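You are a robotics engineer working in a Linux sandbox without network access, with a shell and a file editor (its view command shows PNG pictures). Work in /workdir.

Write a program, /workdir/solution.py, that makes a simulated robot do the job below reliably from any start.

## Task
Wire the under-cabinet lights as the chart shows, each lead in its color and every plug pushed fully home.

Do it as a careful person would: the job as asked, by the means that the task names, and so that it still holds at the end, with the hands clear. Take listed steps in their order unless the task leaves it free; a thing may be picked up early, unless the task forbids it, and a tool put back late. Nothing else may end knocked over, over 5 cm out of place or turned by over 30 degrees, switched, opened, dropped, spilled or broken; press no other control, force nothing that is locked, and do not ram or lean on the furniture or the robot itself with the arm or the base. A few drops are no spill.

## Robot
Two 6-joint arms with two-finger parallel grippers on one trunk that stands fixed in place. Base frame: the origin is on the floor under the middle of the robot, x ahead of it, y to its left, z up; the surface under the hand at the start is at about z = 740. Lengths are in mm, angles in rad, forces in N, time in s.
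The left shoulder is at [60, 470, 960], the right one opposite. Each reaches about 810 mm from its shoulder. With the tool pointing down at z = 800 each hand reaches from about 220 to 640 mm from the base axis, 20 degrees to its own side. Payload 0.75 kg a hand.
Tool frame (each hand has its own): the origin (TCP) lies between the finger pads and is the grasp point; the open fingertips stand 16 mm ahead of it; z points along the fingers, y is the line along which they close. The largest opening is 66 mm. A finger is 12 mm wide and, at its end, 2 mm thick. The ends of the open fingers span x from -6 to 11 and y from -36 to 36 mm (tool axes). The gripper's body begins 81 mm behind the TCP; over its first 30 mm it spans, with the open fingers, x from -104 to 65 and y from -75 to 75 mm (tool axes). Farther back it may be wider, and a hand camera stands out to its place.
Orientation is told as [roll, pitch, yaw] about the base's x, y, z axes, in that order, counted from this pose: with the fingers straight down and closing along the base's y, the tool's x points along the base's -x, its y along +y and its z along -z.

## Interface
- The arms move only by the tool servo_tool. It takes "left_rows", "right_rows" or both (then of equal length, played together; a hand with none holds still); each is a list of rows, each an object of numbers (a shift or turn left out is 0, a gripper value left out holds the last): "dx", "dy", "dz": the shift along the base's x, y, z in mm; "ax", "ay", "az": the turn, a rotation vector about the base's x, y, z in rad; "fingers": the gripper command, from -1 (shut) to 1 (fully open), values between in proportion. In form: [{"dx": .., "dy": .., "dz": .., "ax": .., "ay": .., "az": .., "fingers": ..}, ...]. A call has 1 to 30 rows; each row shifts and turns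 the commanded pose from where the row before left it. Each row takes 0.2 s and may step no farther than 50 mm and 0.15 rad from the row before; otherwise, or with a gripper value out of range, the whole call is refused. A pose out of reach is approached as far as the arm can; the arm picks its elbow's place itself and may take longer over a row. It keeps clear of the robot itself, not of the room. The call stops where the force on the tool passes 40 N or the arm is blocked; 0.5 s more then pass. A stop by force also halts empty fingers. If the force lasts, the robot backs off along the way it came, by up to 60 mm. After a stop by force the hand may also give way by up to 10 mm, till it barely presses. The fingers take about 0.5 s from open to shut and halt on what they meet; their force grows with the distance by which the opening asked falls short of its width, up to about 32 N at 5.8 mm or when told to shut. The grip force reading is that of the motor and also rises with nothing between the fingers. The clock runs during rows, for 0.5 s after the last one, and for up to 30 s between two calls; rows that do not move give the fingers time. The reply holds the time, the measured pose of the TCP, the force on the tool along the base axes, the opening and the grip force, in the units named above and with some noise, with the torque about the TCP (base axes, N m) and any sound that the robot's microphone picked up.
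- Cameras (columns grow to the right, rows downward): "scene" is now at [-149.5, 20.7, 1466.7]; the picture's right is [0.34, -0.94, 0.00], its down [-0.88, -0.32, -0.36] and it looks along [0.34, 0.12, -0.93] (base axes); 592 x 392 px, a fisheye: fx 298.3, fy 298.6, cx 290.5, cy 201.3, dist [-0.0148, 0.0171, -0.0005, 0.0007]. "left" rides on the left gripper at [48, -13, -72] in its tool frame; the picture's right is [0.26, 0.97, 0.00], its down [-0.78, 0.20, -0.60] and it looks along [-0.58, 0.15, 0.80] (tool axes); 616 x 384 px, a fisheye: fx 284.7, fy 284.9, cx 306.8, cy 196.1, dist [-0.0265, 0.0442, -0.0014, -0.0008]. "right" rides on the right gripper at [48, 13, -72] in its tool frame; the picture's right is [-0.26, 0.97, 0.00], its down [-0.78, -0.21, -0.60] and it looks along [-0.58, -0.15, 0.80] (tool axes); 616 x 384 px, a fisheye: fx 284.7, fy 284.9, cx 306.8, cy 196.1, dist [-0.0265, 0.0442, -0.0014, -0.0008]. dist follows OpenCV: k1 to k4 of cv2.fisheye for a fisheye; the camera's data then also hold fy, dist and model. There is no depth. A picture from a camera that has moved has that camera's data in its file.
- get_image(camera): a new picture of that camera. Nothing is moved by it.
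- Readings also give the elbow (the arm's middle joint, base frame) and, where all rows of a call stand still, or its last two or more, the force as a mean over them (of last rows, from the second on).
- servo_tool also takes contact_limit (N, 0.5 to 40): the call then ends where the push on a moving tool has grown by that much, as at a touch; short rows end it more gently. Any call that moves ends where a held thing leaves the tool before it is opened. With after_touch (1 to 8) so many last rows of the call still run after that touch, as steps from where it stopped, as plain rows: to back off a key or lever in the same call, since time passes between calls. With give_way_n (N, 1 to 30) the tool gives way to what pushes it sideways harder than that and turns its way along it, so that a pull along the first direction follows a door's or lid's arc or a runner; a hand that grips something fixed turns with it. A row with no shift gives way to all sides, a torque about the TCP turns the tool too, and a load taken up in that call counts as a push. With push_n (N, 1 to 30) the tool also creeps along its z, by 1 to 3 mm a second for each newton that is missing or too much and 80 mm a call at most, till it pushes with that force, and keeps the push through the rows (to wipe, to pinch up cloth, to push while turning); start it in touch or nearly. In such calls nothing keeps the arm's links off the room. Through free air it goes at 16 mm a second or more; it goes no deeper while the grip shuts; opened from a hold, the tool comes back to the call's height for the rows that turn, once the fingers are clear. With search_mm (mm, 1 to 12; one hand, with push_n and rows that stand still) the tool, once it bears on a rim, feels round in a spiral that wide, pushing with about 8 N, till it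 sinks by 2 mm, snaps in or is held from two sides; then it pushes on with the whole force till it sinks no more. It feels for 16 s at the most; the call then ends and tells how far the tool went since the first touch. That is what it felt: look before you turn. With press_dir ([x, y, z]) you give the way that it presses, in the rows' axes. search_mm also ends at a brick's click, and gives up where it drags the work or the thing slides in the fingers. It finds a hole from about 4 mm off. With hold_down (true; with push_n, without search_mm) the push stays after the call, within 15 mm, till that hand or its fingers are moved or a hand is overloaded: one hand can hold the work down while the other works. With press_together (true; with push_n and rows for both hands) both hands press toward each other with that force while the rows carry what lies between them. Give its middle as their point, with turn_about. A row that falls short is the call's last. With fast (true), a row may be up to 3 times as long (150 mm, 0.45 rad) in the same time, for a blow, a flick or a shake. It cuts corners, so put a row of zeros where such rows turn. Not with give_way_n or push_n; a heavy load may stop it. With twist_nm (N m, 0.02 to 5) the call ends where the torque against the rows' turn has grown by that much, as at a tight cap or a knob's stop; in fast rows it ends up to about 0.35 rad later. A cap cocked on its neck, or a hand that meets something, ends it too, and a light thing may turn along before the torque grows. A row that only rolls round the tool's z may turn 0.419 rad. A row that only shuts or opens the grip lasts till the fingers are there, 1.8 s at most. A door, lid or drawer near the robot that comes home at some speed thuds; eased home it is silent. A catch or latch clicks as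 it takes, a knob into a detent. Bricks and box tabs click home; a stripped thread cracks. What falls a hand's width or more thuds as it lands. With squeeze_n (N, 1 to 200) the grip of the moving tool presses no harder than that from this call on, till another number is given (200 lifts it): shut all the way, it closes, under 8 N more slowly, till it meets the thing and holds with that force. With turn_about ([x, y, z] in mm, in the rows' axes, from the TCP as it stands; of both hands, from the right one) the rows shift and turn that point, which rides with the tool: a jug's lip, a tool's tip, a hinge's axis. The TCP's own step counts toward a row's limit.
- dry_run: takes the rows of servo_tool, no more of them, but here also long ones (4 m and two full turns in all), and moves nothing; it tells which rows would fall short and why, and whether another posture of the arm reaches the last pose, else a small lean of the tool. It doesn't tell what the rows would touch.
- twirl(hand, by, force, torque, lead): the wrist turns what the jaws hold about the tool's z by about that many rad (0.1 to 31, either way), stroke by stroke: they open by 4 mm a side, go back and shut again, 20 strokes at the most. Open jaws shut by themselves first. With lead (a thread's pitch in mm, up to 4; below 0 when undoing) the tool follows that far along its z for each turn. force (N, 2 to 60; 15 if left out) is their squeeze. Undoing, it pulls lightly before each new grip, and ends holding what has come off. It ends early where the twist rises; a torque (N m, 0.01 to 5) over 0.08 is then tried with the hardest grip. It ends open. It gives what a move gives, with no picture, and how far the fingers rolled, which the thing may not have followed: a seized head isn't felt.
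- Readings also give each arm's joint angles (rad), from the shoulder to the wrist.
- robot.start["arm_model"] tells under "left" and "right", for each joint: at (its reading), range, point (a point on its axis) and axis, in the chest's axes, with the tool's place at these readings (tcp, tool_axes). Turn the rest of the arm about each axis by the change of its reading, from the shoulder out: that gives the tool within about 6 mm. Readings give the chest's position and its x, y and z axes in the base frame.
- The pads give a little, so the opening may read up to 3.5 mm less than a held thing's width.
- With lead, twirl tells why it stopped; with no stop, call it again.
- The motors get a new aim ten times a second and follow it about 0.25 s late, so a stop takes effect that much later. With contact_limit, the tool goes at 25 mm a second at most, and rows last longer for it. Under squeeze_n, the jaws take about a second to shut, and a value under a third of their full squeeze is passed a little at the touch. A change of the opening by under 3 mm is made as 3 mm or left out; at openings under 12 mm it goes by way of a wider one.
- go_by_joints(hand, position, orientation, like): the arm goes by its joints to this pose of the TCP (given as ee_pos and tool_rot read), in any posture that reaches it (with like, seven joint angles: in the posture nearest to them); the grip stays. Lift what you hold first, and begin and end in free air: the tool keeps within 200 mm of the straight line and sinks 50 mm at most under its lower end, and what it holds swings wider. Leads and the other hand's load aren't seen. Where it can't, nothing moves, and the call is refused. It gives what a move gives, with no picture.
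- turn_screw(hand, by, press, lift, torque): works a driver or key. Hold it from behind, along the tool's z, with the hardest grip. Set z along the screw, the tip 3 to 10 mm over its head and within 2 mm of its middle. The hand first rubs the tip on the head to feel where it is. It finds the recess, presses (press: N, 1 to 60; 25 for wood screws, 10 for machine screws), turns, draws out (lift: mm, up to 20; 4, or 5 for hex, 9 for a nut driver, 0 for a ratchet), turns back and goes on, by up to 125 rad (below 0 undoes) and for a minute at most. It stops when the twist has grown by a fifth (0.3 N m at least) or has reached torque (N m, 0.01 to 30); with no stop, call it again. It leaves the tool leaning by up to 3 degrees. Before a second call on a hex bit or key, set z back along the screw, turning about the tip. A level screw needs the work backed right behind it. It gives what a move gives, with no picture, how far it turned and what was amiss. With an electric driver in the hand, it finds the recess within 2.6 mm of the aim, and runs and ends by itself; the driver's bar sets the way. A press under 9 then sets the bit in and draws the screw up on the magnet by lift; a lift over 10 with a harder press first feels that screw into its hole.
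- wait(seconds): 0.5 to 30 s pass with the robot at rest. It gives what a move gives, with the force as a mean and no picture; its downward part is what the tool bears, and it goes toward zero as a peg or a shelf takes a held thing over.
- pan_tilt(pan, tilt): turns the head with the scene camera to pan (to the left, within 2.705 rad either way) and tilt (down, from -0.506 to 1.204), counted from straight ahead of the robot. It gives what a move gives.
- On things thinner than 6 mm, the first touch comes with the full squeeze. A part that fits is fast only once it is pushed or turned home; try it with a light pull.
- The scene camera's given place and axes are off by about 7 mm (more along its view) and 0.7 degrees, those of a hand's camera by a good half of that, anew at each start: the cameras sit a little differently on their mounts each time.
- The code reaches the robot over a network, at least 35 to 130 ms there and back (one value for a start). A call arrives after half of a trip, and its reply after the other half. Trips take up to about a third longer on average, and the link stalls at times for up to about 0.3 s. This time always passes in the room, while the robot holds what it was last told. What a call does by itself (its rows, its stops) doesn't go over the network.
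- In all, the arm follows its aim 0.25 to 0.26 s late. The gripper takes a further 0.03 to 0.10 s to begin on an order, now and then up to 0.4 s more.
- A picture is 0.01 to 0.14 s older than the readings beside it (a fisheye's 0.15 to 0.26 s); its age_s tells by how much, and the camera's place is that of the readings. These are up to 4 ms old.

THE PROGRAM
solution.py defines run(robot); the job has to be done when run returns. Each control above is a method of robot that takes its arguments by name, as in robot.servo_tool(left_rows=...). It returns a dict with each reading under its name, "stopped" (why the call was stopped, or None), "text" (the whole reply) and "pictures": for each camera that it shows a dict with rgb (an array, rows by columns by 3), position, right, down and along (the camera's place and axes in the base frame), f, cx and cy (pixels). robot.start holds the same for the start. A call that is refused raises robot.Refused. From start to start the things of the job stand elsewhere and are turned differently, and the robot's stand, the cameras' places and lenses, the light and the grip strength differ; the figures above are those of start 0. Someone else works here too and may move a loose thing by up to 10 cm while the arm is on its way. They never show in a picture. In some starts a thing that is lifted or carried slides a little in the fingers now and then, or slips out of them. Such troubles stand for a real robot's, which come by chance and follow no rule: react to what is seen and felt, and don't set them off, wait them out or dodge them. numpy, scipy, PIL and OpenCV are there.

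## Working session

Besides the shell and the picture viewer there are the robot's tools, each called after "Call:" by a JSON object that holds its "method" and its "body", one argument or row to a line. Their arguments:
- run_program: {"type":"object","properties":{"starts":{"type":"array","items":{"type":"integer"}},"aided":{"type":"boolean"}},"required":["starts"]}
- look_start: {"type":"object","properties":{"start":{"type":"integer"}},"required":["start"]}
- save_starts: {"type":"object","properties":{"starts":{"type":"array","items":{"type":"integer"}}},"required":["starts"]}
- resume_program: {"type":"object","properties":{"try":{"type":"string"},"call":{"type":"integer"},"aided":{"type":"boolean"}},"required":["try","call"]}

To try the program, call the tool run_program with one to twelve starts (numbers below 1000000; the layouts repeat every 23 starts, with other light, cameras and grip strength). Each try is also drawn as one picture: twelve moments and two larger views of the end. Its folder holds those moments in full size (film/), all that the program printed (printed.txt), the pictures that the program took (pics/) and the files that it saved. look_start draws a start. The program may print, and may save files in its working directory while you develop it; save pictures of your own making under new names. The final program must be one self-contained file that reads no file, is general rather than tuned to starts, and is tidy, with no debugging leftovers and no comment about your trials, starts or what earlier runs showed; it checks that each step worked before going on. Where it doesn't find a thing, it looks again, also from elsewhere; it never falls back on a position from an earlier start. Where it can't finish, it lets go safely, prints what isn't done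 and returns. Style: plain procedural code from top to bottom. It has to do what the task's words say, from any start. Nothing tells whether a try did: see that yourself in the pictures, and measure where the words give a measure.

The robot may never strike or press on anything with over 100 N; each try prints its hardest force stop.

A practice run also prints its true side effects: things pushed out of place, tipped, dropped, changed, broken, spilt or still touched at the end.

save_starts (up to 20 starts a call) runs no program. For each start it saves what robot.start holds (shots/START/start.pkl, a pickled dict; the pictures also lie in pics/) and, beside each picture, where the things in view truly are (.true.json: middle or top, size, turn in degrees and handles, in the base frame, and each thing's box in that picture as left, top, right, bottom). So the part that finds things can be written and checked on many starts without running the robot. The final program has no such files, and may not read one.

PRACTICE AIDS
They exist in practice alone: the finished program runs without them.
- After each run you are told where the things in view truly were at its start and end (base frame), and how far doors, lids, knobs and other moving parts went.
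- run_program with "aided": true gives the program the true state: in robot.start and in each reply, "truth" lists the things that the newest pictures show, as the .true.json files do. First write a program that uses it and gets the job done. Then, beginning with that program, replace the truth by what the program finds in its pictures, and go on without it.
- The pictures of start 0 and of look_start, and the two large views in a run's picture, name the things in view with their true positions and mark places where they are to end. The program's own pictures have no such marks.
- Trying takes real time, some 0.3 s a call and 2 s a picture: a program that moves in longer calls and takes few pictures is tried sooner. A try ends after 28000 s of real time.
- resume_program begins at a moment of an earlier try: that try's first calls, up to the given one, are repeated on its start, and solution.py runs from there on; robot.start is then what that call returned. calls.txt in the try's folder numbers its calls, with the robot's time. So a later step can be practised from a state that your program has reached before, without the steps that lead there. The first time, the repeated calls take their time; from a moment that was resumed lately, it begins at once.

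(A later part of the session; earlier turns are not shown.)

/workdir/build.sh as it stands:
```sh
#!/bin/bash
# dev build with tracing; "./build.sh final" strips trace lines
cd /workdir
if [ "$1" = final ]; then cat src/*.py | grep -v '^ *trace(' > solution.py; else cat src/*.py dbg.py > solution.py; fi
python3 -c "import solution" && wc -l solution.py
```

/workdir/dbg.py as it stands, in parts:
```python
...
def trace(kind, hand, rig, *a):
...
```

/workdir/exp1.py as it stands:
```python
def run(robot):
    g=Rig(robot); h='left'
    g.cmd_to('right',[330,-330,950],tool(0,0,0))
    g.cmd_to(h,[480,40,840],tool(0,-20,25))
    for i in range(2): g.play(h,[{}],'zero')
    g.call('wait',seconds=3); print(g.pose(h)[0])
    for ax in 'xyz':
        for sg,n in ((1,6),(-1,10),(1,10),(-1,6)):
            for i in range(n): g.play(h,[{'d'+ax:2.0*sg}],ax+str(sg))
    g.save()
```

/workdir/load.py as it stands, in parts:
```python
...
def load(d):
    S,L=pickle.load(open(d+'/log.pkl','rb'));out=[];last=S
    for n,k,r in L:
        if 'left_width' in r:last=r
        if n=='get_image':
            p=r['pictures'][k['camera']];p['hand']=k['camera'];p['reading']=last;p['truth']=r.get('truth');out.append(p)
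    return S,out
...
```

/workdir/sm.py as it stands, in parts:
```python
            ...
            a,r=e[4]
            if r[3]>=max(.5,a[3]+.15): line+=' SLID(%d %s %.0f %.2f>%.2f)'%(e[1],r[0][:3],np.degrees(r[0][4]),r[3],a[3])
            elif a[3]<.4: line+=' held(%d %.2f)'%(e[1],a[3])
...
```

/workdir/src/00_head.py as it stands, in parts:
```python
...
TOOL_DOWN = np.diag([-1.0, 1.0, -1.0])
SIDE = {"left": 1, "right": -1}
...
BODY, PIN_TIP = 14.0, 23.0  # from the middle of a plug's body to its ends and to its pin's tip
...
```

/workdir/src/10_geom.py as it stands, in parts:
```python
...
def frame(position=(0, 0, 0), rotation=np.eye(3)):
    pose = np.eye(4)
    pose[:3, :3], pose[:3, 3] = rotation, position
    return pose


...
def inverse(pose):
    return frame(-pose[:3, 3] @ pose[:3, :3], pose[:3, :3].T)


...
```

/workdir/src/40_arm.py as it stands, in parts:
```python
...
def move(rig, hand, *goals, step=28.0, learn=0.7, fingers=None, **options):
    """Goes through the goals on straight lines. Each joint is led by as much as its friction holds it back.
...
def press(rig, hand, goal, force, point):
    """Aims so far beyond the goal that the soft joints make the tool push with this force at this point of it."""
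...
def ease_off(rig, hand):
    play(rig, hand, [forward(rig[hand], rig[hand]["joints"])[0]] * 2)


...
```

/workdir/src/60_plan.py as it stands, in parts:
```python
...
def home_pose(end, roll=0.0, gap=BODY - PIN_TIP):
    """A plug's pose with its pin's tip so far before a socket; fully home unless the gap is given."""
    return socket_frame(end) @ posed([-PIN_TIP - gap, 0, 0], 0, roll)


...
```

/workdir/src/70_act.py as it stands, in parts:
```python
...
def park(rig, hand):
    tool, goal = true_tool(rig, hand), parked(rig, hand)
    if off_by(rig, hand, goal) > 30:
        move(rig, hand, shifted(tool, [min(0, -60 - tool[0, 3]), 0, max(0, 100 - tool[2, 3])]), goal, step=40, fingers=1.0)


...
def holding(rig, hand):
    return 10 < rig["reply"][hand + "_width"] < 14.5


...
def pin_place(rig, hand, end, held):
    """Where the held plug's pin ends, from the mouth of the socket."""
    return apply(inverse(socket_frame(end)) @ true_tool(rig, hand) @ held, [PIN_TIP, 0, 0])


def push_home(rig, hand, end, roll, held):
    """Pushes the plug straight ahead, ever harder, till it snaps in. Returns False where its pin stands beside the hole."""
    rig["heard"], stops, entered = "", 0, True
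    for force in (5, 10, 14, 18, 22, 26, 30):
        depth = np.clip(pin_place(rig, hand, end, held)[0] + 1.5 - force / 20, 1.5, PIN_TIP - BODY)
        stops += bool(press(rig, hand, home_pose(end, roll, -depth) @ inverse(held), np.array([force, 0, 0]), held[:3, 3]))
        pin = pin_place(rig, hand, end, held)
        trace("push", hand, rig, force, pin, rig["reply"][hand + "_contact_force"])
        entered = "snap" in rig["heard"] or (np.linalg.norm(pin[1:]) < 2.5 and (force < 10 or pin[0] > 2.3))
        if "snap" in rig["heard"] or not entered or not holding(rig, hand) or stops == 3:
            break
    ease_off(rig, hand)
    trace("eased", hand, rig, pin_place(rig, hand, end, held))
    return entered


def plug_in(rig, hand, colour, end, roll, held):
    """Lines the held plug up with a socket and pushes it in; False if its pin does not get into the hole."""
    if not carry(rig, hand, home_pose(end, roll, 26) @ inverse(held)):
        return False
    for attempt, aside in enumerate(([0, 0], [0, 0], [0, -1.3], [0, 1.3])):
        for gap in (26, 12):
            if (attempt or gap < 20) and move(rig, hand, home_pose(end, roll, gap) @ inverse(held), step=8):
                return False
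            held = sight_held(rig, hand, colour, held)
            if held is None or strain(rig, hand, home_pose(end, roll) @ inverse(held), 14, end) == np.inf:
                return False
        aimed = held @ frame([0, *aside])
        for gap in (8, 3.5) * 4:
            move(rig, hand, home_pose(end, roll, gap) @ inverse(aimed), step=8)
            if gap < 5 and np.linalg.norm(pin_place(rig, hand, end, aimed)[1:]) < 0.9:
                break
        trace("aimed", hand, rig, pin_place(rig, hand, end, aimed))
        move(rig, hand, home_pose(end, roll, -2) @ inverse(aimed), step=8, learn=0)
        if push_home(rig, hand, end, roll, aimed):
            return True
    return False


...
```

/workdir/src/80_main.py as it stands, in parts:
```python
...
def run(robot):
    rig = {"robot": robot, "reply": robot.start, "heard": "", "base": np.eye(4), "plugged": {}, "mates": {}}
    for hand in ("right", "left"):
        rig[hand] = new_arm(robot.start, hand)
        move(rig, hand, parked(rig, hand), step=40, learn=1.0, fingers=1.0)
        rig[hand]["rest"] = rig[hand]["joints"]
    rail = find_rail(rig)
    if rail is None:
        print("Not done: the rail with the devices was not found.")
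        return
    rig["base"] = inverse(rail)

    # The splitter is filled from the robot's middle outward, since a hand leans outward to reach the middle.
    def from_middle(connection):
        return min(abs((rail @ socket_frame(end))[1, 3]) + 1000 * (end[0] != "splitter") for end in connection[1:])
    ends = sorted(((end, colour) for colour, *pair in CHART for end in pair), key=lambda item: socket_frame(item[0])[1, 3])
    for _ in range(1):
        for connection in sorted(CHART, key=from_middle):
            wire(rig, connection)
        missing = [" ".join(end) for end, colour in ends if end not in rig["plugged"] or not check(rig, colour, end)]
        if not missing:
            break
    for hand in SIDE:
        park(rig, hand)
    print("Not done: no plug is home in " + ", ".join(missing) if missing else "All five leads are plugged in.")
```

View /workdir/v/a.png

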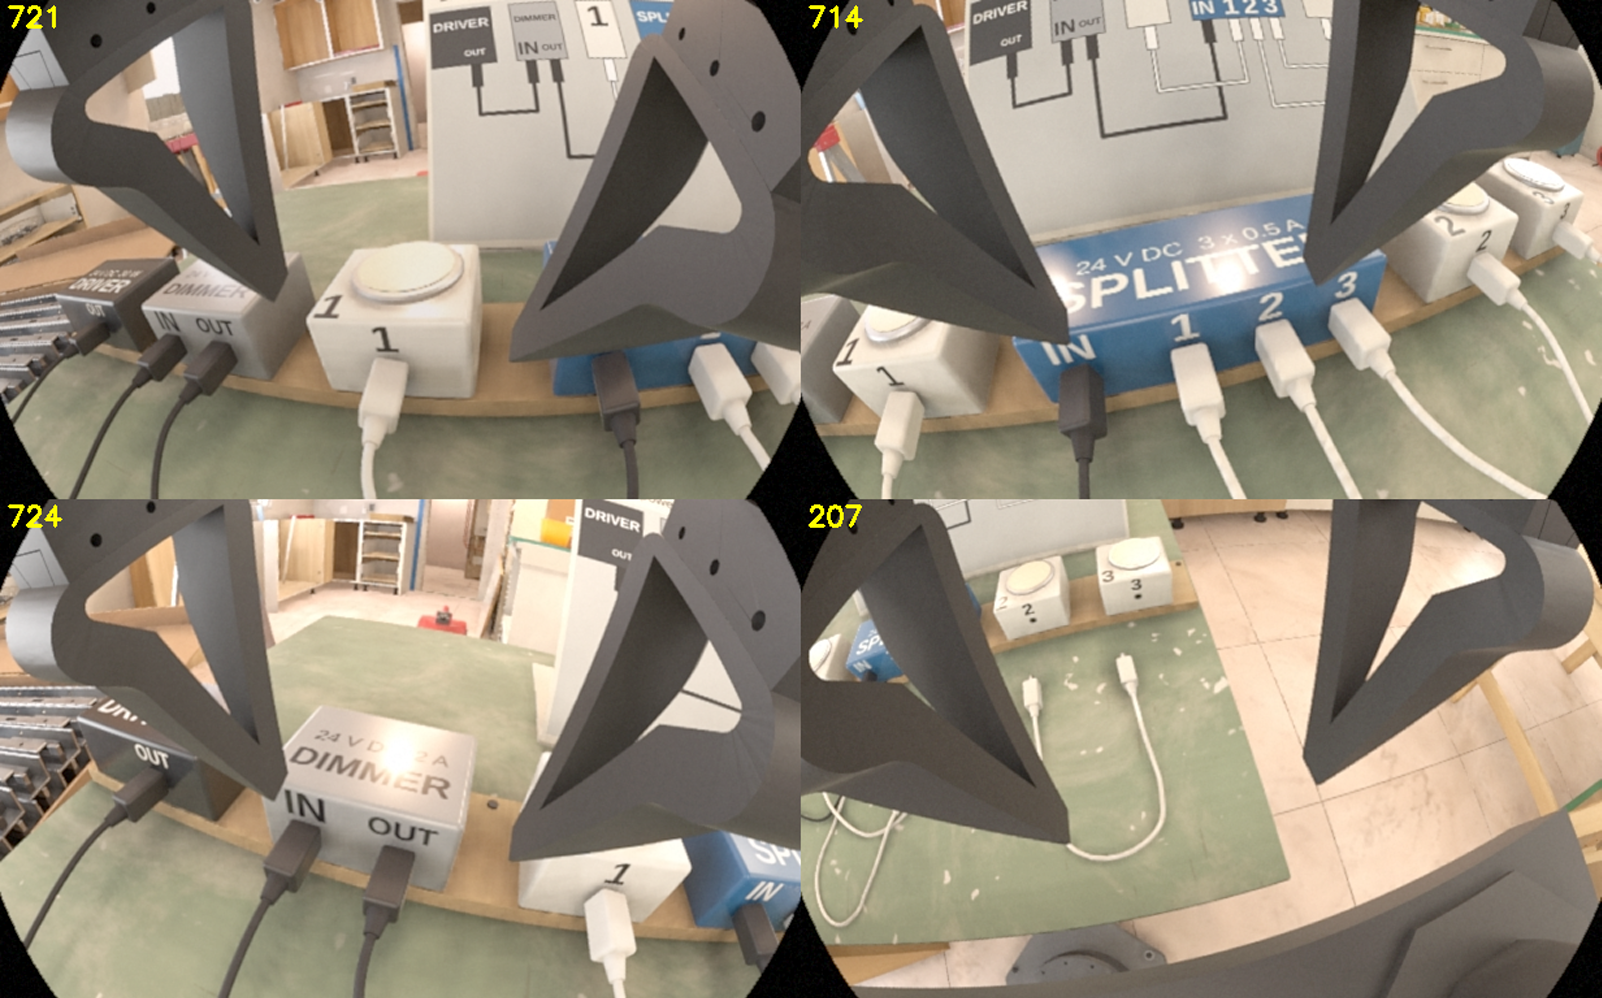

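```bash
cd /workdir && ls shots | head -3; f=$(ls shots/0/pics/*.true.json | head -1); python3 -c "
import json,sys
d=json.load(open('$f'));print(json.dumps(d)[:900])"; ls runs/015_start2 runs/015_start2/film; grep -h "socket" runs/015_start[013]/printed.txt | sed 's/np.float64//g; s/array//g' | cut -c1-150
```

```text
0
1
10
{"time_s": 0.0, "things": [{"name": "black lead", "centre": [235.0, 291.0, 743.0], "corners": [[321.0, 293.0, 747.0], [277.0, 372.0, 747.0], [180.0, 292.0, 741.0], [216.0, 237.0, 742.0]], "top_z": 747.0, "box": [353, -52, 444, 61]}, {"name": "black plug", "centre": [299.0, 387.0, 747.0], "size": [14.0, 14.0, 38.0], "yaw": -57.0, "tilt": 90, "foot_top_z": [740.0, 754.0], "box": [433, 46, 450, 81]}, {"name": "black plug", "centre": [343.0, 308.0, 747.0], "size": [14.0, 14.0, 38.0], "yaw": -57.0, "tilt": 90, "foot_top_z": [740.0, 754.0], "box": [371, 52, 387, 86]}, {"name": "black lead", "centre": [288.0, 206.0, 743.0], "corners": [[377.0, 234.0, 747.0], [251.0, 242.0, 742.0], [233.0, 188.0, 742.0], [347.0, 148.0, 747.0]], "top_z": 747.0, "box": [262, -34, 366, 77]}, {"name": "black plug", "centre": [403.0, 229.0, 747.0], "size": [14.0, 14.0, 38.0], "yaw": -100.0, "tilt": 90, "foot_top_z": 
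runs/015_start2:
calls.txt
film
film.png
log.pkl
pics
printed.txt
solution.py

runs/015_start2/film:
00_0s.png
01_31s.png
02_64s.png
03_87s.png
04_127s.png
05_180s.png
06_256s.png
07_360s.png
08_493s.png
09_579s.png
10_677s.png
11_768s.png
  socket 608 r ('light 3', '3') (([-0.5,  0.3, -0.1]), 28, (0.89)) (([-4.3,  0.2,  0.3]), 30, (0.63))
  socket 611 r ('light 2', '2') (([-0.9, -0.1, -0.2]), 45, (0.93)) (([-4.3, -0.1,  0. ]), 30, (0.63))
  socket 614 r ('splitter', '3') (([ 0.1, -0. ,  0.1]), 45, (0.93)) (([-3.7, -0. ,  0.2]), 28, (0.59))
  socket 617 r ('splitter', '2') (([-0. , -0. ,  0.1]), 45, (0.93)) (([-3.8, -0. ,  0.2]), 31, (0.64))
  socket 620 r ('splitter', '1') (([-0.2,  0.1,  0. ]), 45, (0.93)) (([-3.8,  0.1,  0.2]), 31, (0.65))
  socket 624 l ('splitter', 'IN') (([ 0.4,  0.5, -0.1]), 18, (0.72)) (([-4.2, -0.1,  0. ]), 10, (0.36))
  socket 627 l ('light 1', '1') (([-0.5, -0.3, -0.2]), 45, (0.94)) (([-4.4, -0.3,  0. ]), 30, (0.62))
  socket 630 l ('dimmer', 'OUT') (([ 0. , -0. , -0.2]), 33, (0.92)) (([-4.5,  0.1, -0.2]), 24, (0.5))
  socket 633 l ('dimmer', 'IN') (([ 0.1, -0.1, -0.1]), 28, (0.91)) (([-4.5, -0. , -0. ]), 10, (0.33))
  socket 636 l ('driver', 'OUT') (([ 0.4, -0. ,  0. ]), 14, (0.77)) (([-4.5, -0.4, -0. ]), 4, (0.2))
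  socket 522 r ('light 3', '3') (([-0.3,  0.2, -0.1]), 28, (0.89)) (([-3.9,  0.4,  0.1]), 30, (0.63))
  socket 525 r ('light 2', '2') (([-0.2,  0. , -0.1]), 44, (0.91)) (([-4.5,  0.1,  0. ]), 27, (0.57))
  socket 528 r ('splitter', '3') (([ 0.1,  0.1, -0. ]), 46, (0.95)) (([-3.9,  0.1,  0.2]), 29, (0.6))
  socket 531 r ('splitter', '2') (([-0.2, -0.2, -0. ]), 45, (0.94)) (([-3.6, -0.2,  0.2]), 30, (0.62))
  socket 535 l ('splitter', '1') (([-0.1,  0.3, -0.1]), 46, (0.96)) (([-4.5,  0.3,  0. ]), 31, (0.64))
  socket 538 l ('splitter', 'IN') (([ 0.2, -0. , -0. ]), 13, (0.81)) (([-4.5, -0.4,  0. ]), 5, (0.18))
  socket 541 l ('light 1', '1') (([-0.8, -0.1, -0.3]), 46, (0.96)) (([-4.4, -0.2,  0. ]), 29, (0.61))
  socket 544 l ('dimmer', 'OUT') (([ 0.2, -0.2, -0.1]), 26, (0.85)) (([-4.5, -0. , -0.1]), 16, (0.45))
  socket 547 l ('dimmer', 'IN') (([ 0.2, -0. , -0.1]), 28, (0.91)) (([-4.5,  0.1,  0. ]), 10, (0.33))
  socket 550 l ('driver', 'OUT') (([ 0.3, -0. , -0. ]), 13, (0.74)) (([-4.5, -0.5, -0. ]), 5, (0.16))
  socket 569 r ('light 3', '3') (([-0.4,  0.3, -0.1]), 45, (0.94)) (([-4.1,  0.3,  0.1]), 31, (0.65))
  socket 572 r ('light 2', '2') (([-0.9, -0.2, -0.2]), 45, (0.94)) (([-4.5, -0.1,  0. ]), 30, (0.62))
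  socket 575 r ('splitter', '3') (([-0. , -0.3, -0.1]), 47, (0.98)) (([-3.9, -0.3,  0.2]), 31, (0.64))
  socket 579 l ('splitter', '2') (([-1. ,  0.5, -0.1]), 46, (0.96)) (([-4.5,  0.2,  0.1]), 24, (0.66))
  socket 582 l ('splitter', '1') (([-0.1,  0.1, -0.1]), 45, (0.93)) (([-4.2, -0.2,  0.1]), 16, (0.53))
  socket 585 l ('splitter', 'IN') (([ 0.5, -0.2,  0. ]), 18, (0.79)) (([-4.4,  0.4,  0. ]), 11, (0.37))
  socket 588 l ('light 1', '1') (([-1. , -0.1, -0.3]), 28, (0.89)) (([-4.7, -0.4, -0.1]), 16, (0.52))
  socket 591 l ('dimmer', 'OUT') (([-0.9, -0.2, -0.3]), 26, (0.83)) (([-1.8,  0.1,  0.3]), 36, (0.75))
  socket 594 l ('dimmer', 'IN') (([ 0.1,  0.1, -0.1]), 44, (0.91)) (([-4.6, -0.1, -0. ]), 22, (0.47))
  socket 597 l ('driver', 'OUT') (([ 0., -0., -0.]), 19, (0.74)) (([-4.4, -0.4, -0. ]), 10, (0.33))
```

```bash
cd /workdir && python3 - <<'E'
import re
p='src/70_act.py';s=open(p).read()
old=s[s.index('def push_home'):s.index('def plug_in')]
new='''def push_home(rig, hand, end, roll, held):
    """Pushes the plug straight ahead, ever harder, till it snaps in. Returns False where its pin stands beside the hole."""
    rig["heard"], stops, entered = "", 0, True
    for force in (5, 10, 14, 18, 22, 26, 30):
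        depth = np.clip(pin_place(rig, hand, end, held)[0] + 1.5 - force / 20, 1.5, PIN_TIP - BODY)
        stopped = press(rig, hand, home_pose(end, roll, -depth) @ inverse(held), np.array([force, 0, 0]), held[:3, 3])
        pin, stops = pin_place(rig, hand, end, held), stops + bool(stopped)
        trace("push", hand, rig, force, pin, rig["reply"][hand + "_contact_force"])
        entered = "snap" in rig["heard"] or (np.linalg.norm(pin[1:]) < 2.5 and (force < 10 or pin[0] > 2.3))
        if "snap" in rig["heard"] or not entered or not holding(rig, hand) or stops == 3:
            break
    # After a stop the hand gives way, so a plug that snapped in just then is pressed against its device once more.
    if "snap" in rig["heard"] and stopped:
        press(rig, hand, home_pose(end, roll) @ inverse(held), np.array([12, 0, 0]), held[:3, 3])
        trace("push", hand, rig, 12, pin_place(rig, hand, end, held), rig["reply"][hand + "_contact_force"])
    ease_off(rig, hand)
    trace("eased", hand, rig, pin_place(rig, hand, end, held))
    return entered


'''
s=s.replace(old,new);open(p,'w').write(s)
p='src/80_main.py';s=open(p).read()
s=s.replace('''    for hand in SIDE:
        park(rig, hand)
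    print(''','''    for hand in SIDE:
        park(rig, hand)
    for hand, y in (("left", 250), ("right", -120)):
        move(rig, hand, frame([-50, y, 170], TOOL_DOWN), step=40)
    print(''').replace('range(1):','range(2):')
open(p,'w').write(s)
E
sed -i 's/max(.5,a\[3\]+.15)/max(.5,a[3]+.22)/' sm.py; ./build.sh
```

```text
1250 solution.py
```

Call:
{"method": "run_program", "body": {
  "starts": [4,5,6,7,8,9,10,11,12,13]
}}

```text
start 4: the program ran to its end; ended at 813 s after 754 calls; force stops 2, the hardest at 40 N; side effects: none; picture: runs/016_start4/film.png
truly, at the start (base frame, mm): black lead middle [256.0, 245.0, 741.0]; black plug middle [356.0, 302.0, 747.0], turned -83.0 degrees; black plug middle [360.0, 212.0, 747.0], turned -83.0 degrees; black lead middle [267.0, 72.0, 742.0]; black plug middle [379.0, 105.0, 747.0], turned -95.0 degrees; black plug middle [357.0, 16.0, 747.0], turned -95.0 degrees; white lead middle [385.0, 102.0, 743.0]; white plug middle [481.0, 161.0, 747.0], turned -82.0 degrees; white plug middle [490.0, 72.0, 747.0], turned -82.0 degrees; white lead middle [373.0, -79.0, 743.0]; white plug middle [429.0, 21.0, 747.0], turned -51.0 degrees; white plug middle [477.0, -55.0, 747.0], turned -51.0 degrees; white lead middle [385.0, -208.0, 743.0]; white plug middle [491.0, -165.0, 747.0], turned -91.0 degrees; white plug middle [484.0, -255.0, 747.0], turned -91.0 degrees
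truly, at the end (base frame, mm): black lead middle [424.0, 290.0, 756.0]; black plug middle [525.0, 335.0, 772.0], turned -90.0 degrees; black plug middle [526.0, 245.0, 772.0], turned -91.0 degrees; black lead middle [433.0, 113.0, 759.0]; black plug middle [525.0, 205.0, 773.0], turned -89.0 degrees; black plug middle [526.0, 26.0, 772.0], turned -90.0 degrees; white lead middle [428.0, 50.0, 756.0]; white plug middle [526.0, 115.0, 772.0], turned -90.0 degrees; white plug middle [525.0, -18.0, 772.0], turned -92.0 degrees; white lead middle [433.0, -117.0, 754.0]; white plug middle [526.0, -52.0, 772.0], turned -89.0 degrees; white plug middle [525.0, -180.0, 771.0], turned -90.0 degrees; white lead middle [435.0, -186.0, 755.0]; white plug middle [526.0, -86.0, 772.0], turned -90.0 degrees; white plug middle [526.0, -285.0, 772.0], turned -90.0 degrees; wiring chart middle [758.0, -78.0, 873.0], turned -90.0 degrees

start 5: the program ran to its end; ended at 1708 s after 1035 calls; force stops 5, the hardest at 40 N; side effects: none; picture: runs/016_start5/film.png
truly, at the start (base frame, mm): black lead middle [253.0, 390.0, 743.0]; black plug middle [345.0, 460.0, 747.0], turned -75.0 degrees; black plug middle [361.0, 371.0, 747.0], turned -75.0 degrees; black lead middle [267.0, 290.0, 743.0]; black plug middle [384.0, 293.0, 747.0], turned -110.0 degrees; black plug middle [340.0, 213.0, 747.0], turned -110.0 degrees; white lead middle [328.0, 193.0, 743.0]; white plug middle [439.0, 179.0, 747.0], turned -120.0 degrees; white plug middle [391.0, 104.0, 747.0], turned -120.0 degrees; white lead middle [285.0, -33.0, 743.0]; white plug middle [367.0, 48.0, 747.0], turned -68.0 degrees; white plug middle [392.0, -39.0, 747.0], turned -68.0 degrees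; white lead middle [258.0, -155.0, 743.0]; white plug middle [356.0, -96.0, 747.0], turned -82.0 degrees; white plug middle [363.0, -185.0, 747.0], turned -82.0 degrees; wiring chart middle [747.0, 63.0, 873.0], turned -90.0 degrees
truly, at the end (base frame, mm): black lead middle [380.0, 217.0, 761.0]; black plug middle [474.0, 305.0, 773.0], turned -89.0 degrees; black plug middle [476.0, 126.0, 772.0], turned -91.0 degrees; black lead middle [286.0, 310.0, 747.0]; black plug middle [375.0, 284.0, 763.0], turned -154.0 degrees; black plug middle [367.0, 252.0, 747.0], turned -98.0 degrees; white lead middle [378.0, 150.0, 756.0]; white plug middle [476.0, 215.0, 772.0], turned -90.0 degrees; white plug middle [475.0, 82.0, 772.0], turned -91.0 degrees; white lead middle [378.0, -16.0, 755.0]; white plug middle [476.0, 48.0, 772.0], turned -90.0 degrees; white plug middle [476.0, -80.0, 772.0], turned -90.0 degrees; white lead middle [385.0, -86.0, 758.0]; white plug middle [476.0, 14.0, 772.0], turned -89.0 degrees; white plug middle [476.0, -185.0, 772.0], turned -90.0 degrees; wiring chart middle [747.0, 63.0, 873.0], turned -90.0 degrees

start 6: the program ran to its end; ended at 639 s after 587 calls; force stops 6, the hardest at 40 N; side effects: none; picture: runs/016_start6/film.png
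truly, at the start (base frame, mm): black lead middle [268.0, 278.0, 742.0]; black plug middle [371.0, 331.0, 747.0], turned -85.0 degrees; black plug middle [371.0, 241.0, 747.0], turned -85.0 degrees; black lead middle [347.0, 266.0, 743.0]; black plug middle [462.0, 245.0, 747.0], turned -121.0 degrees; black plug middle [403.0, 176.0, 747.0], turned -121.0 degrees; white lead middle [319.0, 48.0, 743.0]; white plug middle [431.0, 42.0, 747.0], turned -117.0 degrees; white plug middle [388.0, -37.0, 747.0], turned -117.0 degrees; white lead middle [340.0, -62.0, 743.0]; white plug middle [451.0, -37.0, 747.0], turned -99.0 degrees; white plug middle [428.0, -124.0, 747.0], turned -99.0 degrees; white lead middle [390.0, -239.0, 743.0]; white plug middle [491.0, -184.0, 747.0], turned -84.0 degrees; white plug middle [495.0, -274.0, 747.0], turned -84.0 degrees
truly, at the end (base frame, mm): black lead middle [424.0, 344.0, 756.0]; black plug middle [526.0, 385.0, 772.0], turned -90.0 degrees; black plug middle [526.0, 295.0, 772.0], turned -90.0 degrees; black lead middle [433.0, 165.0, 757.0]; black plug middle [526.0, 255.0, 772.0], turned -90.0 degrees; black plug middle [525.0, 76.0, 772.0], turned -91.0 degrees; white lead middle [428.0, 98.0, 756.0]; white plug middle [526.0, 165.0, 772.0], turned -90.0 degrees; white plug middle [526.0, 32.0, 772.0], turned -90.0 degrees; white lead middle [428.0, -64.0, 756.0]; white plug middle [525.0, -2.0, 772.0], turned -88.0 degrees; white plug middle [526.0, -130.0, 772.0], turned -90.0 degrees; white lead middle [434.0, -136.0, 757.0]; white plug middle [525.0, -36.0, 771.0], turned -90.0 degrees; white plug middle [526.0, -235.0, 772.0], turned -91.0 degrees; wiring chart middle [772.0, 33.0, 873.0], turned -86.0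 degrees

start 7: the program ran to its end; ended at 662 s after 598 calls; force stops 1, the hardest at 54 N; side effects: none; picture: runs/016_start7/film.png
truly, at the start (base frame, mm): black lead middle [247.0, 239.0, 743.0]; black plug middle [337.0, 311.0, 747.0], turned -74.0 degrees; black plug middle [355.0, 222.0, 747.0], turned -74.0 degrees; black lead middle [312.0, 36.0, 743.0]; black plug middle [415.0, 92.0, 747.0], turned -83.0 degrees; black plug middle [412.0, 1.0, 747.0], turned -83.0 degrees; white lead middle [284.0, -63.0, 743.0]; white plug middle [396.0, -74.0, 747.0], turned -119.0 degrees; white plug middle [350.0, -151.0, 747.0], turned -119.0 degrees; white lead middle [322.0, -167.0, 743.0]; white plug middle [433.0, -138.0, 747.0], turned -98.0 degrees; white plug middle [411.0, -226.0, 747.0], turned -98.0 degrees; white lead middle [330.0, -345.0, 743.0]; white plug middle [421.0, -275.0, 747.0], turned -75.0 degrees; white plug middle [439.0, -363.0, 747.0], turned -75.0 degrees; wiring chart middle [726.0, 26.0, 873.0], turned -79.0 degrees
truly, at the end (base frame, mm): black lead middle [374.0, 237.0, 757.0]; black plug middle [474.0, 285.0, 773.0], turned -89.0 degrees; black plug middle [476.0, 195.0, 772.0], turned -90.0 degrees; black lead middle [384.0, 64.0, 757.0]; black plug middle [476.0, 155.0, 772.0], turned -90.0 degrees; black plug middle [475.0, -24.0, 773.0], turned -90.0 degrees; white lead middle [378.0, -1.0, 756.0]; white plug middle [476.0, 65.0, 772.0], turned -90.0 degrees; white plug middle [476.0, -68.0, 772.0], turned -90.0 degrees; white lead middle [378.0, -168.0, 756.0]; white plug middle [476.0, -102.0, 772.0], turned -90.0 degrees; white plug middle [476.0, -230.0, 772.0], turned -90.0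 degrees; white lead middle [384.0, -236.0, 759.0]; white plug middle [474.0, -136.0, 772.0], turned -90.0 degrees; white plug middle [476.0, -335.0, 772.0], turned -90.0 degrees; wiring chart middle [726.0, 26.0, 873.0], turned -79.0 degrees

start 8: the program ran to its end; ended at 663 s after 599 calls; force stops 8, the hardest at 40 N; side effects: none; picture: runs/016_start8/film.png
truly, at the start (base frame, mm): black lead middle [282.0, 293.0, 743.0]; black plug middle [386.0, 344.0, 747.0], turned -87.0 degrees; black plug middle [384.0, 254.0, 747.0], turned -87.0 degrees; black lead middle [363.0, 191.0, 743.0]; black plug middle [468.0, 243.0, 747.0], turned -85.0 degrees; black plug middle [462.0, 152.0, 747.0], turned -85.0 degrees; white lead middle [320.0, -65.0, 744.0]; white plug middle [427.0, -26.0, 747.0], turned -93.0 degrees; white plug middle [415.0, -116.0, 747.0], turned -92.0 degrees; white lead middle [344.0, -35.0, 743.0]; white plug middle [444.0, 22.0, 747.0], turned -84.0 degrees; white plug middle [445.0, -69.0, 747.0], turned -82.0 degrees; white lead middle [342.0, -271.0, 743.0]; white plug middle [435.0, -203.0, 747.0], turned -77.0 degrees; white plug middle [450.0, -292.0, 747.0], turned -77.0 degrees
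truly, at the end (base frame, mm): black lead middle [424.0, 288.0, 758.0]; black plug middle [525.0, 335.0, 773.0], turned -90.0 degrees; black plug middle [525.0, 245.0, 772.0], turned -90.0 degrees; black lead middle [433.0, 113.0, 756.0]; black plug middle [525.0, 205.0, 772.0], turned -89.0 degrees; black plug middle [526.0, 26.0, 772.0], turned -90.0 degrees; white lead middle [427.0, -117.0, 756.0]; white plug middle [525.0, -52.0, 772.0], turned -89.0 degrees; white plug middle [525.0, -180.0, 772.0], turned -90.0 degrees; white lead middle [427.0, 47.0, 755.0]; white plug middle [525.0, 115.0, 772.0], turned -89.0 degrees; white plug middle [525.0, -18.0, 772.0], turned -90.0 degrees; white lead middle [435.0, -186.0, 759.0]; white plug middle [526.0, -86.0, 772.0], turned -90.0 degrees; white plug middle [526.0, -285.0, 772.0], turned -90.0 degrees; wiring chart middle [794.0, 32.0, 873.0], turned -92.0 degrees

start 9: the program ran to its end; ended at 643 s after 568 calls; force stops 5, the hardest at 40 N; side effects: none; picture: runs/016_start9/film.png
truly, at the start (base frame, mm): black lead middle [274.0, 238.0, 742.0]; black plug middle [348.0, 326.0, 747.0], turned -62.0 degrees; black plug middle [383.0, 243.0, 747.0], turned -62.0 degrees; black lead middle [337.0, 93.0, 743.0]; black plug middle [425.0, 170.0, 747.0], turned -70.0 degrees; black plug middle [442.0, 81.0, 747.0], turned -70.0 degrees; white lead middle [313.0, -138.0, 744.0]; white plug middle [403.0, -70.0, 747.0], turned -78.0 degrees; white plug middle [420.0, -159.0, 747.0], turned -75.0 degrees; white lead middle [373.0, -181.0, 743.0]; white plug middle [471.0, -120.0, 747.0], turned -81.0 degrees; white plug middle [476.0, -211.0, 747.0], turned -81.0 degrees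; white lead middle [290.0, -348.0, 743.0]; white plug middle [369.0, -265.0, 747.0], turned -66.0 degrees; white plug middle [400.0, -349.0, 747.0], turned -66.0 degrees
truly, at the end (base frame, mm): black lead middle [424.0, 237.0, 757.0]; black plug middle [526.0, 285.0, 772.0], turned -90.0 degrees; black plug middle [525.0, 195.0, 772.0], turned -90.0 degrees; black lead middle [433.0, 65.0, 756.0]; black plug middle [525.0, 155.0, 772.0], turned -90.0 degrees; black plug middle [525.0, -23.0, 772.0], turned -93.0 degrees; white lead middle [428.0, -3.0, 756.0]; white plug middle [525.0, 64.0, 772.0], turned -86.0 degrees; white plug middle [526.0, -68.0, 772.0], turned -90.0 degrees; white lead middle [428.0, -167.0, 756.0]; white plug middle [526.0, -102.0, 772.0], turned -90.0 degrees; white plug middle [525.0, -230.0, 772.0], turned -90.0 degrees; white lead middle [434.0, -236.0, 759.0]; white plug middle [526.0, -136.0, 772.0], turned -89.0 degrees; white plug middle [526.0, -335.0, 772.0], turned -90.0 degrees; wiring chart middle [734.0, -40.0, 873.0], turned -92.0 degrees

start 10: the program ran to its end; ended at 667 s after 594 calls; force stops 4, the hardest at 40 N; side effects: none; picture: runs/016_start10/film.png
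truly, at the start (base frame, mm): black lead middle [302.0, 270.0, 743.0]; black plug middle [399.0, 332.0, 747.0], turned -80.0 degrees; black plug middle [408.0, 242.0, 747.0], turned -80.0 degrees; black lead middle [343.0, 60.0, 743.0]; black plug middle [460.0, 70.0, 747.0], turned -106.0 degrees; black plug middle [421.0, -12.0, 747.0], turned -106.0 degrees; white lead middle [383.0, -48.0, 743.0]; white plug middle [478.0, 13.0, 747.0], turned -81.0 degrees; white plug middle [489.0, -76.0, 747.0], turned -81.0 degrees; white lead middle [327.0, -182.0, 743.0]; white plug middle [434.0, -138.0, 747.0], turned -90.0 degrees; white plug middle [424.0, -228.0, 747.0], turned -90.0 degrees; white lead middle [313.0, -240.0, 744.0]; white plug middle [415.0, -188.0, 747.0], turned -86.0 degrees; white plug middle [416.0, -278.0, 747.0], turned -86.0 degrees
truly, at the end (base frame, mm): black lead middle [422.0, 237.0, 757.0]; black plug middle [523.0, 285.0, 773.0], turned -89.0 degrees; black plug middle [524.0, 195.0, 772.0], turned -90.0 degrees; black lead middle [433.0, 67.0, 758.0]; black plug middle [525.0, 155.0, 772.0], turned -89.0 degrees; black plug middle [525.0, -24.0, 772.0], turned -90.0 degrees; white lead middle [428.0, -3.0, 756.0]; white plug middle [525.0, 65.0, 772.0], turned -90.0 degrees; white plug middle [525.0, -68.0, 772.0], turned -90.0 degrees; white lead middle [427.0, -167.0, 755.0]; white plug middle [525.0, -102.0, 772.0], turned -90.0 degrees; white plug middle [525.0, -230.0, 771.0], turned -90.0 degrees; white lead middle [435.0, -236.0, 758.0]; white plug middle [526.0, -136.0, 772.0], turned -90.0 degrees; white plug middle [526.0, -335.0, 772.0], turned -90.0 degrees; wiring chart middle [755.0, 14.0, 873.0], turned -91.0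 degrees

start 11: the program ran to its end; ended at 732 s after 625 calls; force stops 9, the hardest at 46 N; side effects: none; picture: runs/016_start11/film.png
truly, at the start (base frame, mm): black lead middle [330.0, 435.0, 743.0]; black plug middle [445.0, 448.0, 747.0], turned -106.0 degrees; black plug middle [413.0, 364.0, 747.0], turned -106.0 degrees; black lead middle [292.0, 290.0, 743.0]; black plug middle [408.0, 307.0, 747.0], turned -103.0 degrees; black plug middle [374.0, 222.0, 747.0], turned -103.0 degrees; white lead middle [372.0, 173.0, 743.0]; white plug middle [489.0, 167.0, 747.0], turned -122.0 degrees; white plug middle [438.0, 93.0, 747.0], turned -122.0 degrees; white lead middle [358.0, 33.0, 743.0]; white plug middle [472.0, 49.0, 747.0], turned -103.0 degrees; white plug middle [440.0, -36.0, 747.0], turned -105.0 degrees; white lead middle [279.0, -33.0, 743.0]; white plug middle [386.0, 6.0, 747.0], turned -93.0 degrees; white plug middle [377.0, -84.0, 747.0], turned -94.0 degrees; wiring chart middle [762.0, 66.0, 873.0], turned -96.0 degrees
truly, at the end (base frame, mm): black lead middle [423.0, 388.0, 758.0]; black plug middle [523.0, 435.0, 773.0], turned -90.0 degrees; black plug middle [526.0, 345.0, 772.0], turned -90.0 degrees; black lead middle [433.0, 214.0, 758.0]; black plug middle [525.0, 305.0, 772.0], turned -90.0 degrees; black plug middle [526.0, 126.0, 772.0], turned -90.0 degrees; white lead middle [429.0, 140.0, 756.0]; white plug middle [526.0, 215.0, 772.0], turned -90.0 degrees; white plug middle [526.0, 82.0, 772.0], turned -91.0 degrees; white lead middle [437.0, -87.0, 756.0]; white plug middle [525.0, 14.0, 772.0], turned -90.0 degrees; white plug middle [525.0, -185.0, 772.0], turned -90.0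 degrees; white lead middle [426.0, -20.0, 756.0]; white plug middle [526.0, 48.0, 772.0], turned -90.0 degrees; white plug middle [525.0, -80.0, 772.0], turned -89.0 degrees; wiring chart middle [762.0, 66.0, 873.0], turned -96.0 degrees

start 12: the program ran to its end; ended at 1191 s after 1100 calls; force stops 5, the hardest at 40 N; side effects: none; picture: runs/016_start12/film.png
truly, at the start (base frame, mm): black lead middle [289.0, 319.0, 743.0]; black plug middle [359.0, 411.0, 747.0], turned -60.0 degrees; black plug middle [398.0, 329.0, 747.0], turned -60.0 degrees; black lead middle [240.0, 115.0, 743.0]; black plug middle [338.0, 180.0, 747.0], turned -78.0 degrees; black plug middle [342.0, 89.0, 747.0], turned -78.0 degrees; white lead middle [324.0, -40.0, 745.0]; white plug middle [408.0, 36.0, 747.0], turned -71.0 degrees; white plug middle [431.0, -51.0, 747.0], turned -70.0 degrees; white lead middle [305.0, -67.0, 744.0]; white plug middle [409.0, -16.0, 747.0], turned -83.0 degrees; white plug middle [405.0, -106.0, 747.0], turned -87.0 degrees; white lead middle [328.0, -133.0, 743.0]; white plug middle [441.0, -165.0, 747.0], turned -125.0 degrees; white plug middle [377.0, -229.0, 747.0], turned -129.0 degrees
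truly, at the end (base frame, mm): black lead middle [373.0, 338.0, 758.0]; black plug middle [474.0, 385.0, 773.0], turned -90.0 degrees; black plug middle [476.0, 295.0, 772.0], turned -90.0 degrees; black lead middle [384.0, 169.0, 758.0]; black plug middle [476.0, 255.0, 772.0], turned -90.0 degrees; black plug middle [476.0, 76.0, 772.0], turned -90.0 degrees; white lead middle [378.0, 101.0, 755.0]; white plug middle [475.0, 165.0, 772.0], turned -90.0 degrees; white plug middle [475.0, 32.0, 772.0], turned -91.0 degrees; white lead middle [396.0, -37.0, 754.0]; white plug middle [475.0, -130.0, 772.0], turned -92.0 degrees; white plug middle [430.0, 44.0, 748.0], turned -54.0 degrees; white lead middle [385.0, -135.0, 755.0]; white plug middle [476.0, -36.0, 772.0], turned -90.0 degrees; white plug middle [475.0, -235.0, 772.0], turned -90.0 degrees; wiring chart middle [710.0, 88.0, 873.0], turned -91.0 degrees

start 13: the program ran to its end; ended at 669 s after 582 calls; force stops 3, the hardest at 40 N; side effects: none; picture: runs/016_start13/film.png
truly, at the start (base frame, mm): black lead middle [300.0, 298.0, 743.0]; black plug middle [401.0, 353.0, 747.0], turned -84.0 degrees; black plug middle [403.0, 263.0, 747.0], turned -84.0 degrees; black lead middle [354.0, 120.0, 743.0]; black plug middle [447.0, 191.0, 747.0], turned -74.0 degrees; black plug middle [458.0, 101.0, 747.0], turned -74.0 degrees; white lead middle [316.0, 36.0, 745.0]; white plug middle [431.0, 48.0, 747.0], turned -107.0 degrees; white plug middle [395.0, -36.0, 747.0], turned -104.0 degrees; white lead middle [295.0, -39.0, 743.0]; white plug middle [396.0, 10.0, 747.0], turned -89.0 degrees; white plug middle [397.0, -83.0, 747.0], turned -90.0 degrees;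 white lead middle [354.0, -135.0, 743.0]; white plug middle [464.0, -100.0, 747.0], turned -95.0 degrees; white plug middle [450.0, -189.0, 747.0], turned -95.0 degrees
truly, at the end (base frame, mm): black lead middle [424.0, 339.0, 757.0]; black plug middle [526.0, 385.0, 772.0], turned -90.0 degrees; black plug middle [525.0, 295.0, 773.0], turned -90.0 degrees; black lead middle [433.0, 164.0, 756.0]; black plug middle [525.0, 255.0, 772.0], turned -89.0 degrees; black plug middle [525.0, 76.0, 772.0], turned -90.0 degrees; white lead middle [428.0, 98.0, 756.0]; white plug middle [525.0, 165.0, 772.0], turned -90.0 degrees; white plug middle [525.0, 32.0, 772.0], turned -89.0 degrees; white lead middle [428.0, -66.0, 756.0]; white plug middle [526.0, -2.0, 772.0], turned -90.0 degrees; white plug middle [525.0, -130.0, 772.0], turned -90.0 degrees; white lead middle [435.0, -137.0, 756.0]; white plug middle [525.0, -37.0, 772.0], turned -87.0 degrees; white plug middle [526.0, -235.0, 772.0], turned -90.0 degrees; wiring chart middle [734.0, 147.0, 873.0], turned -87.0 degrees
```

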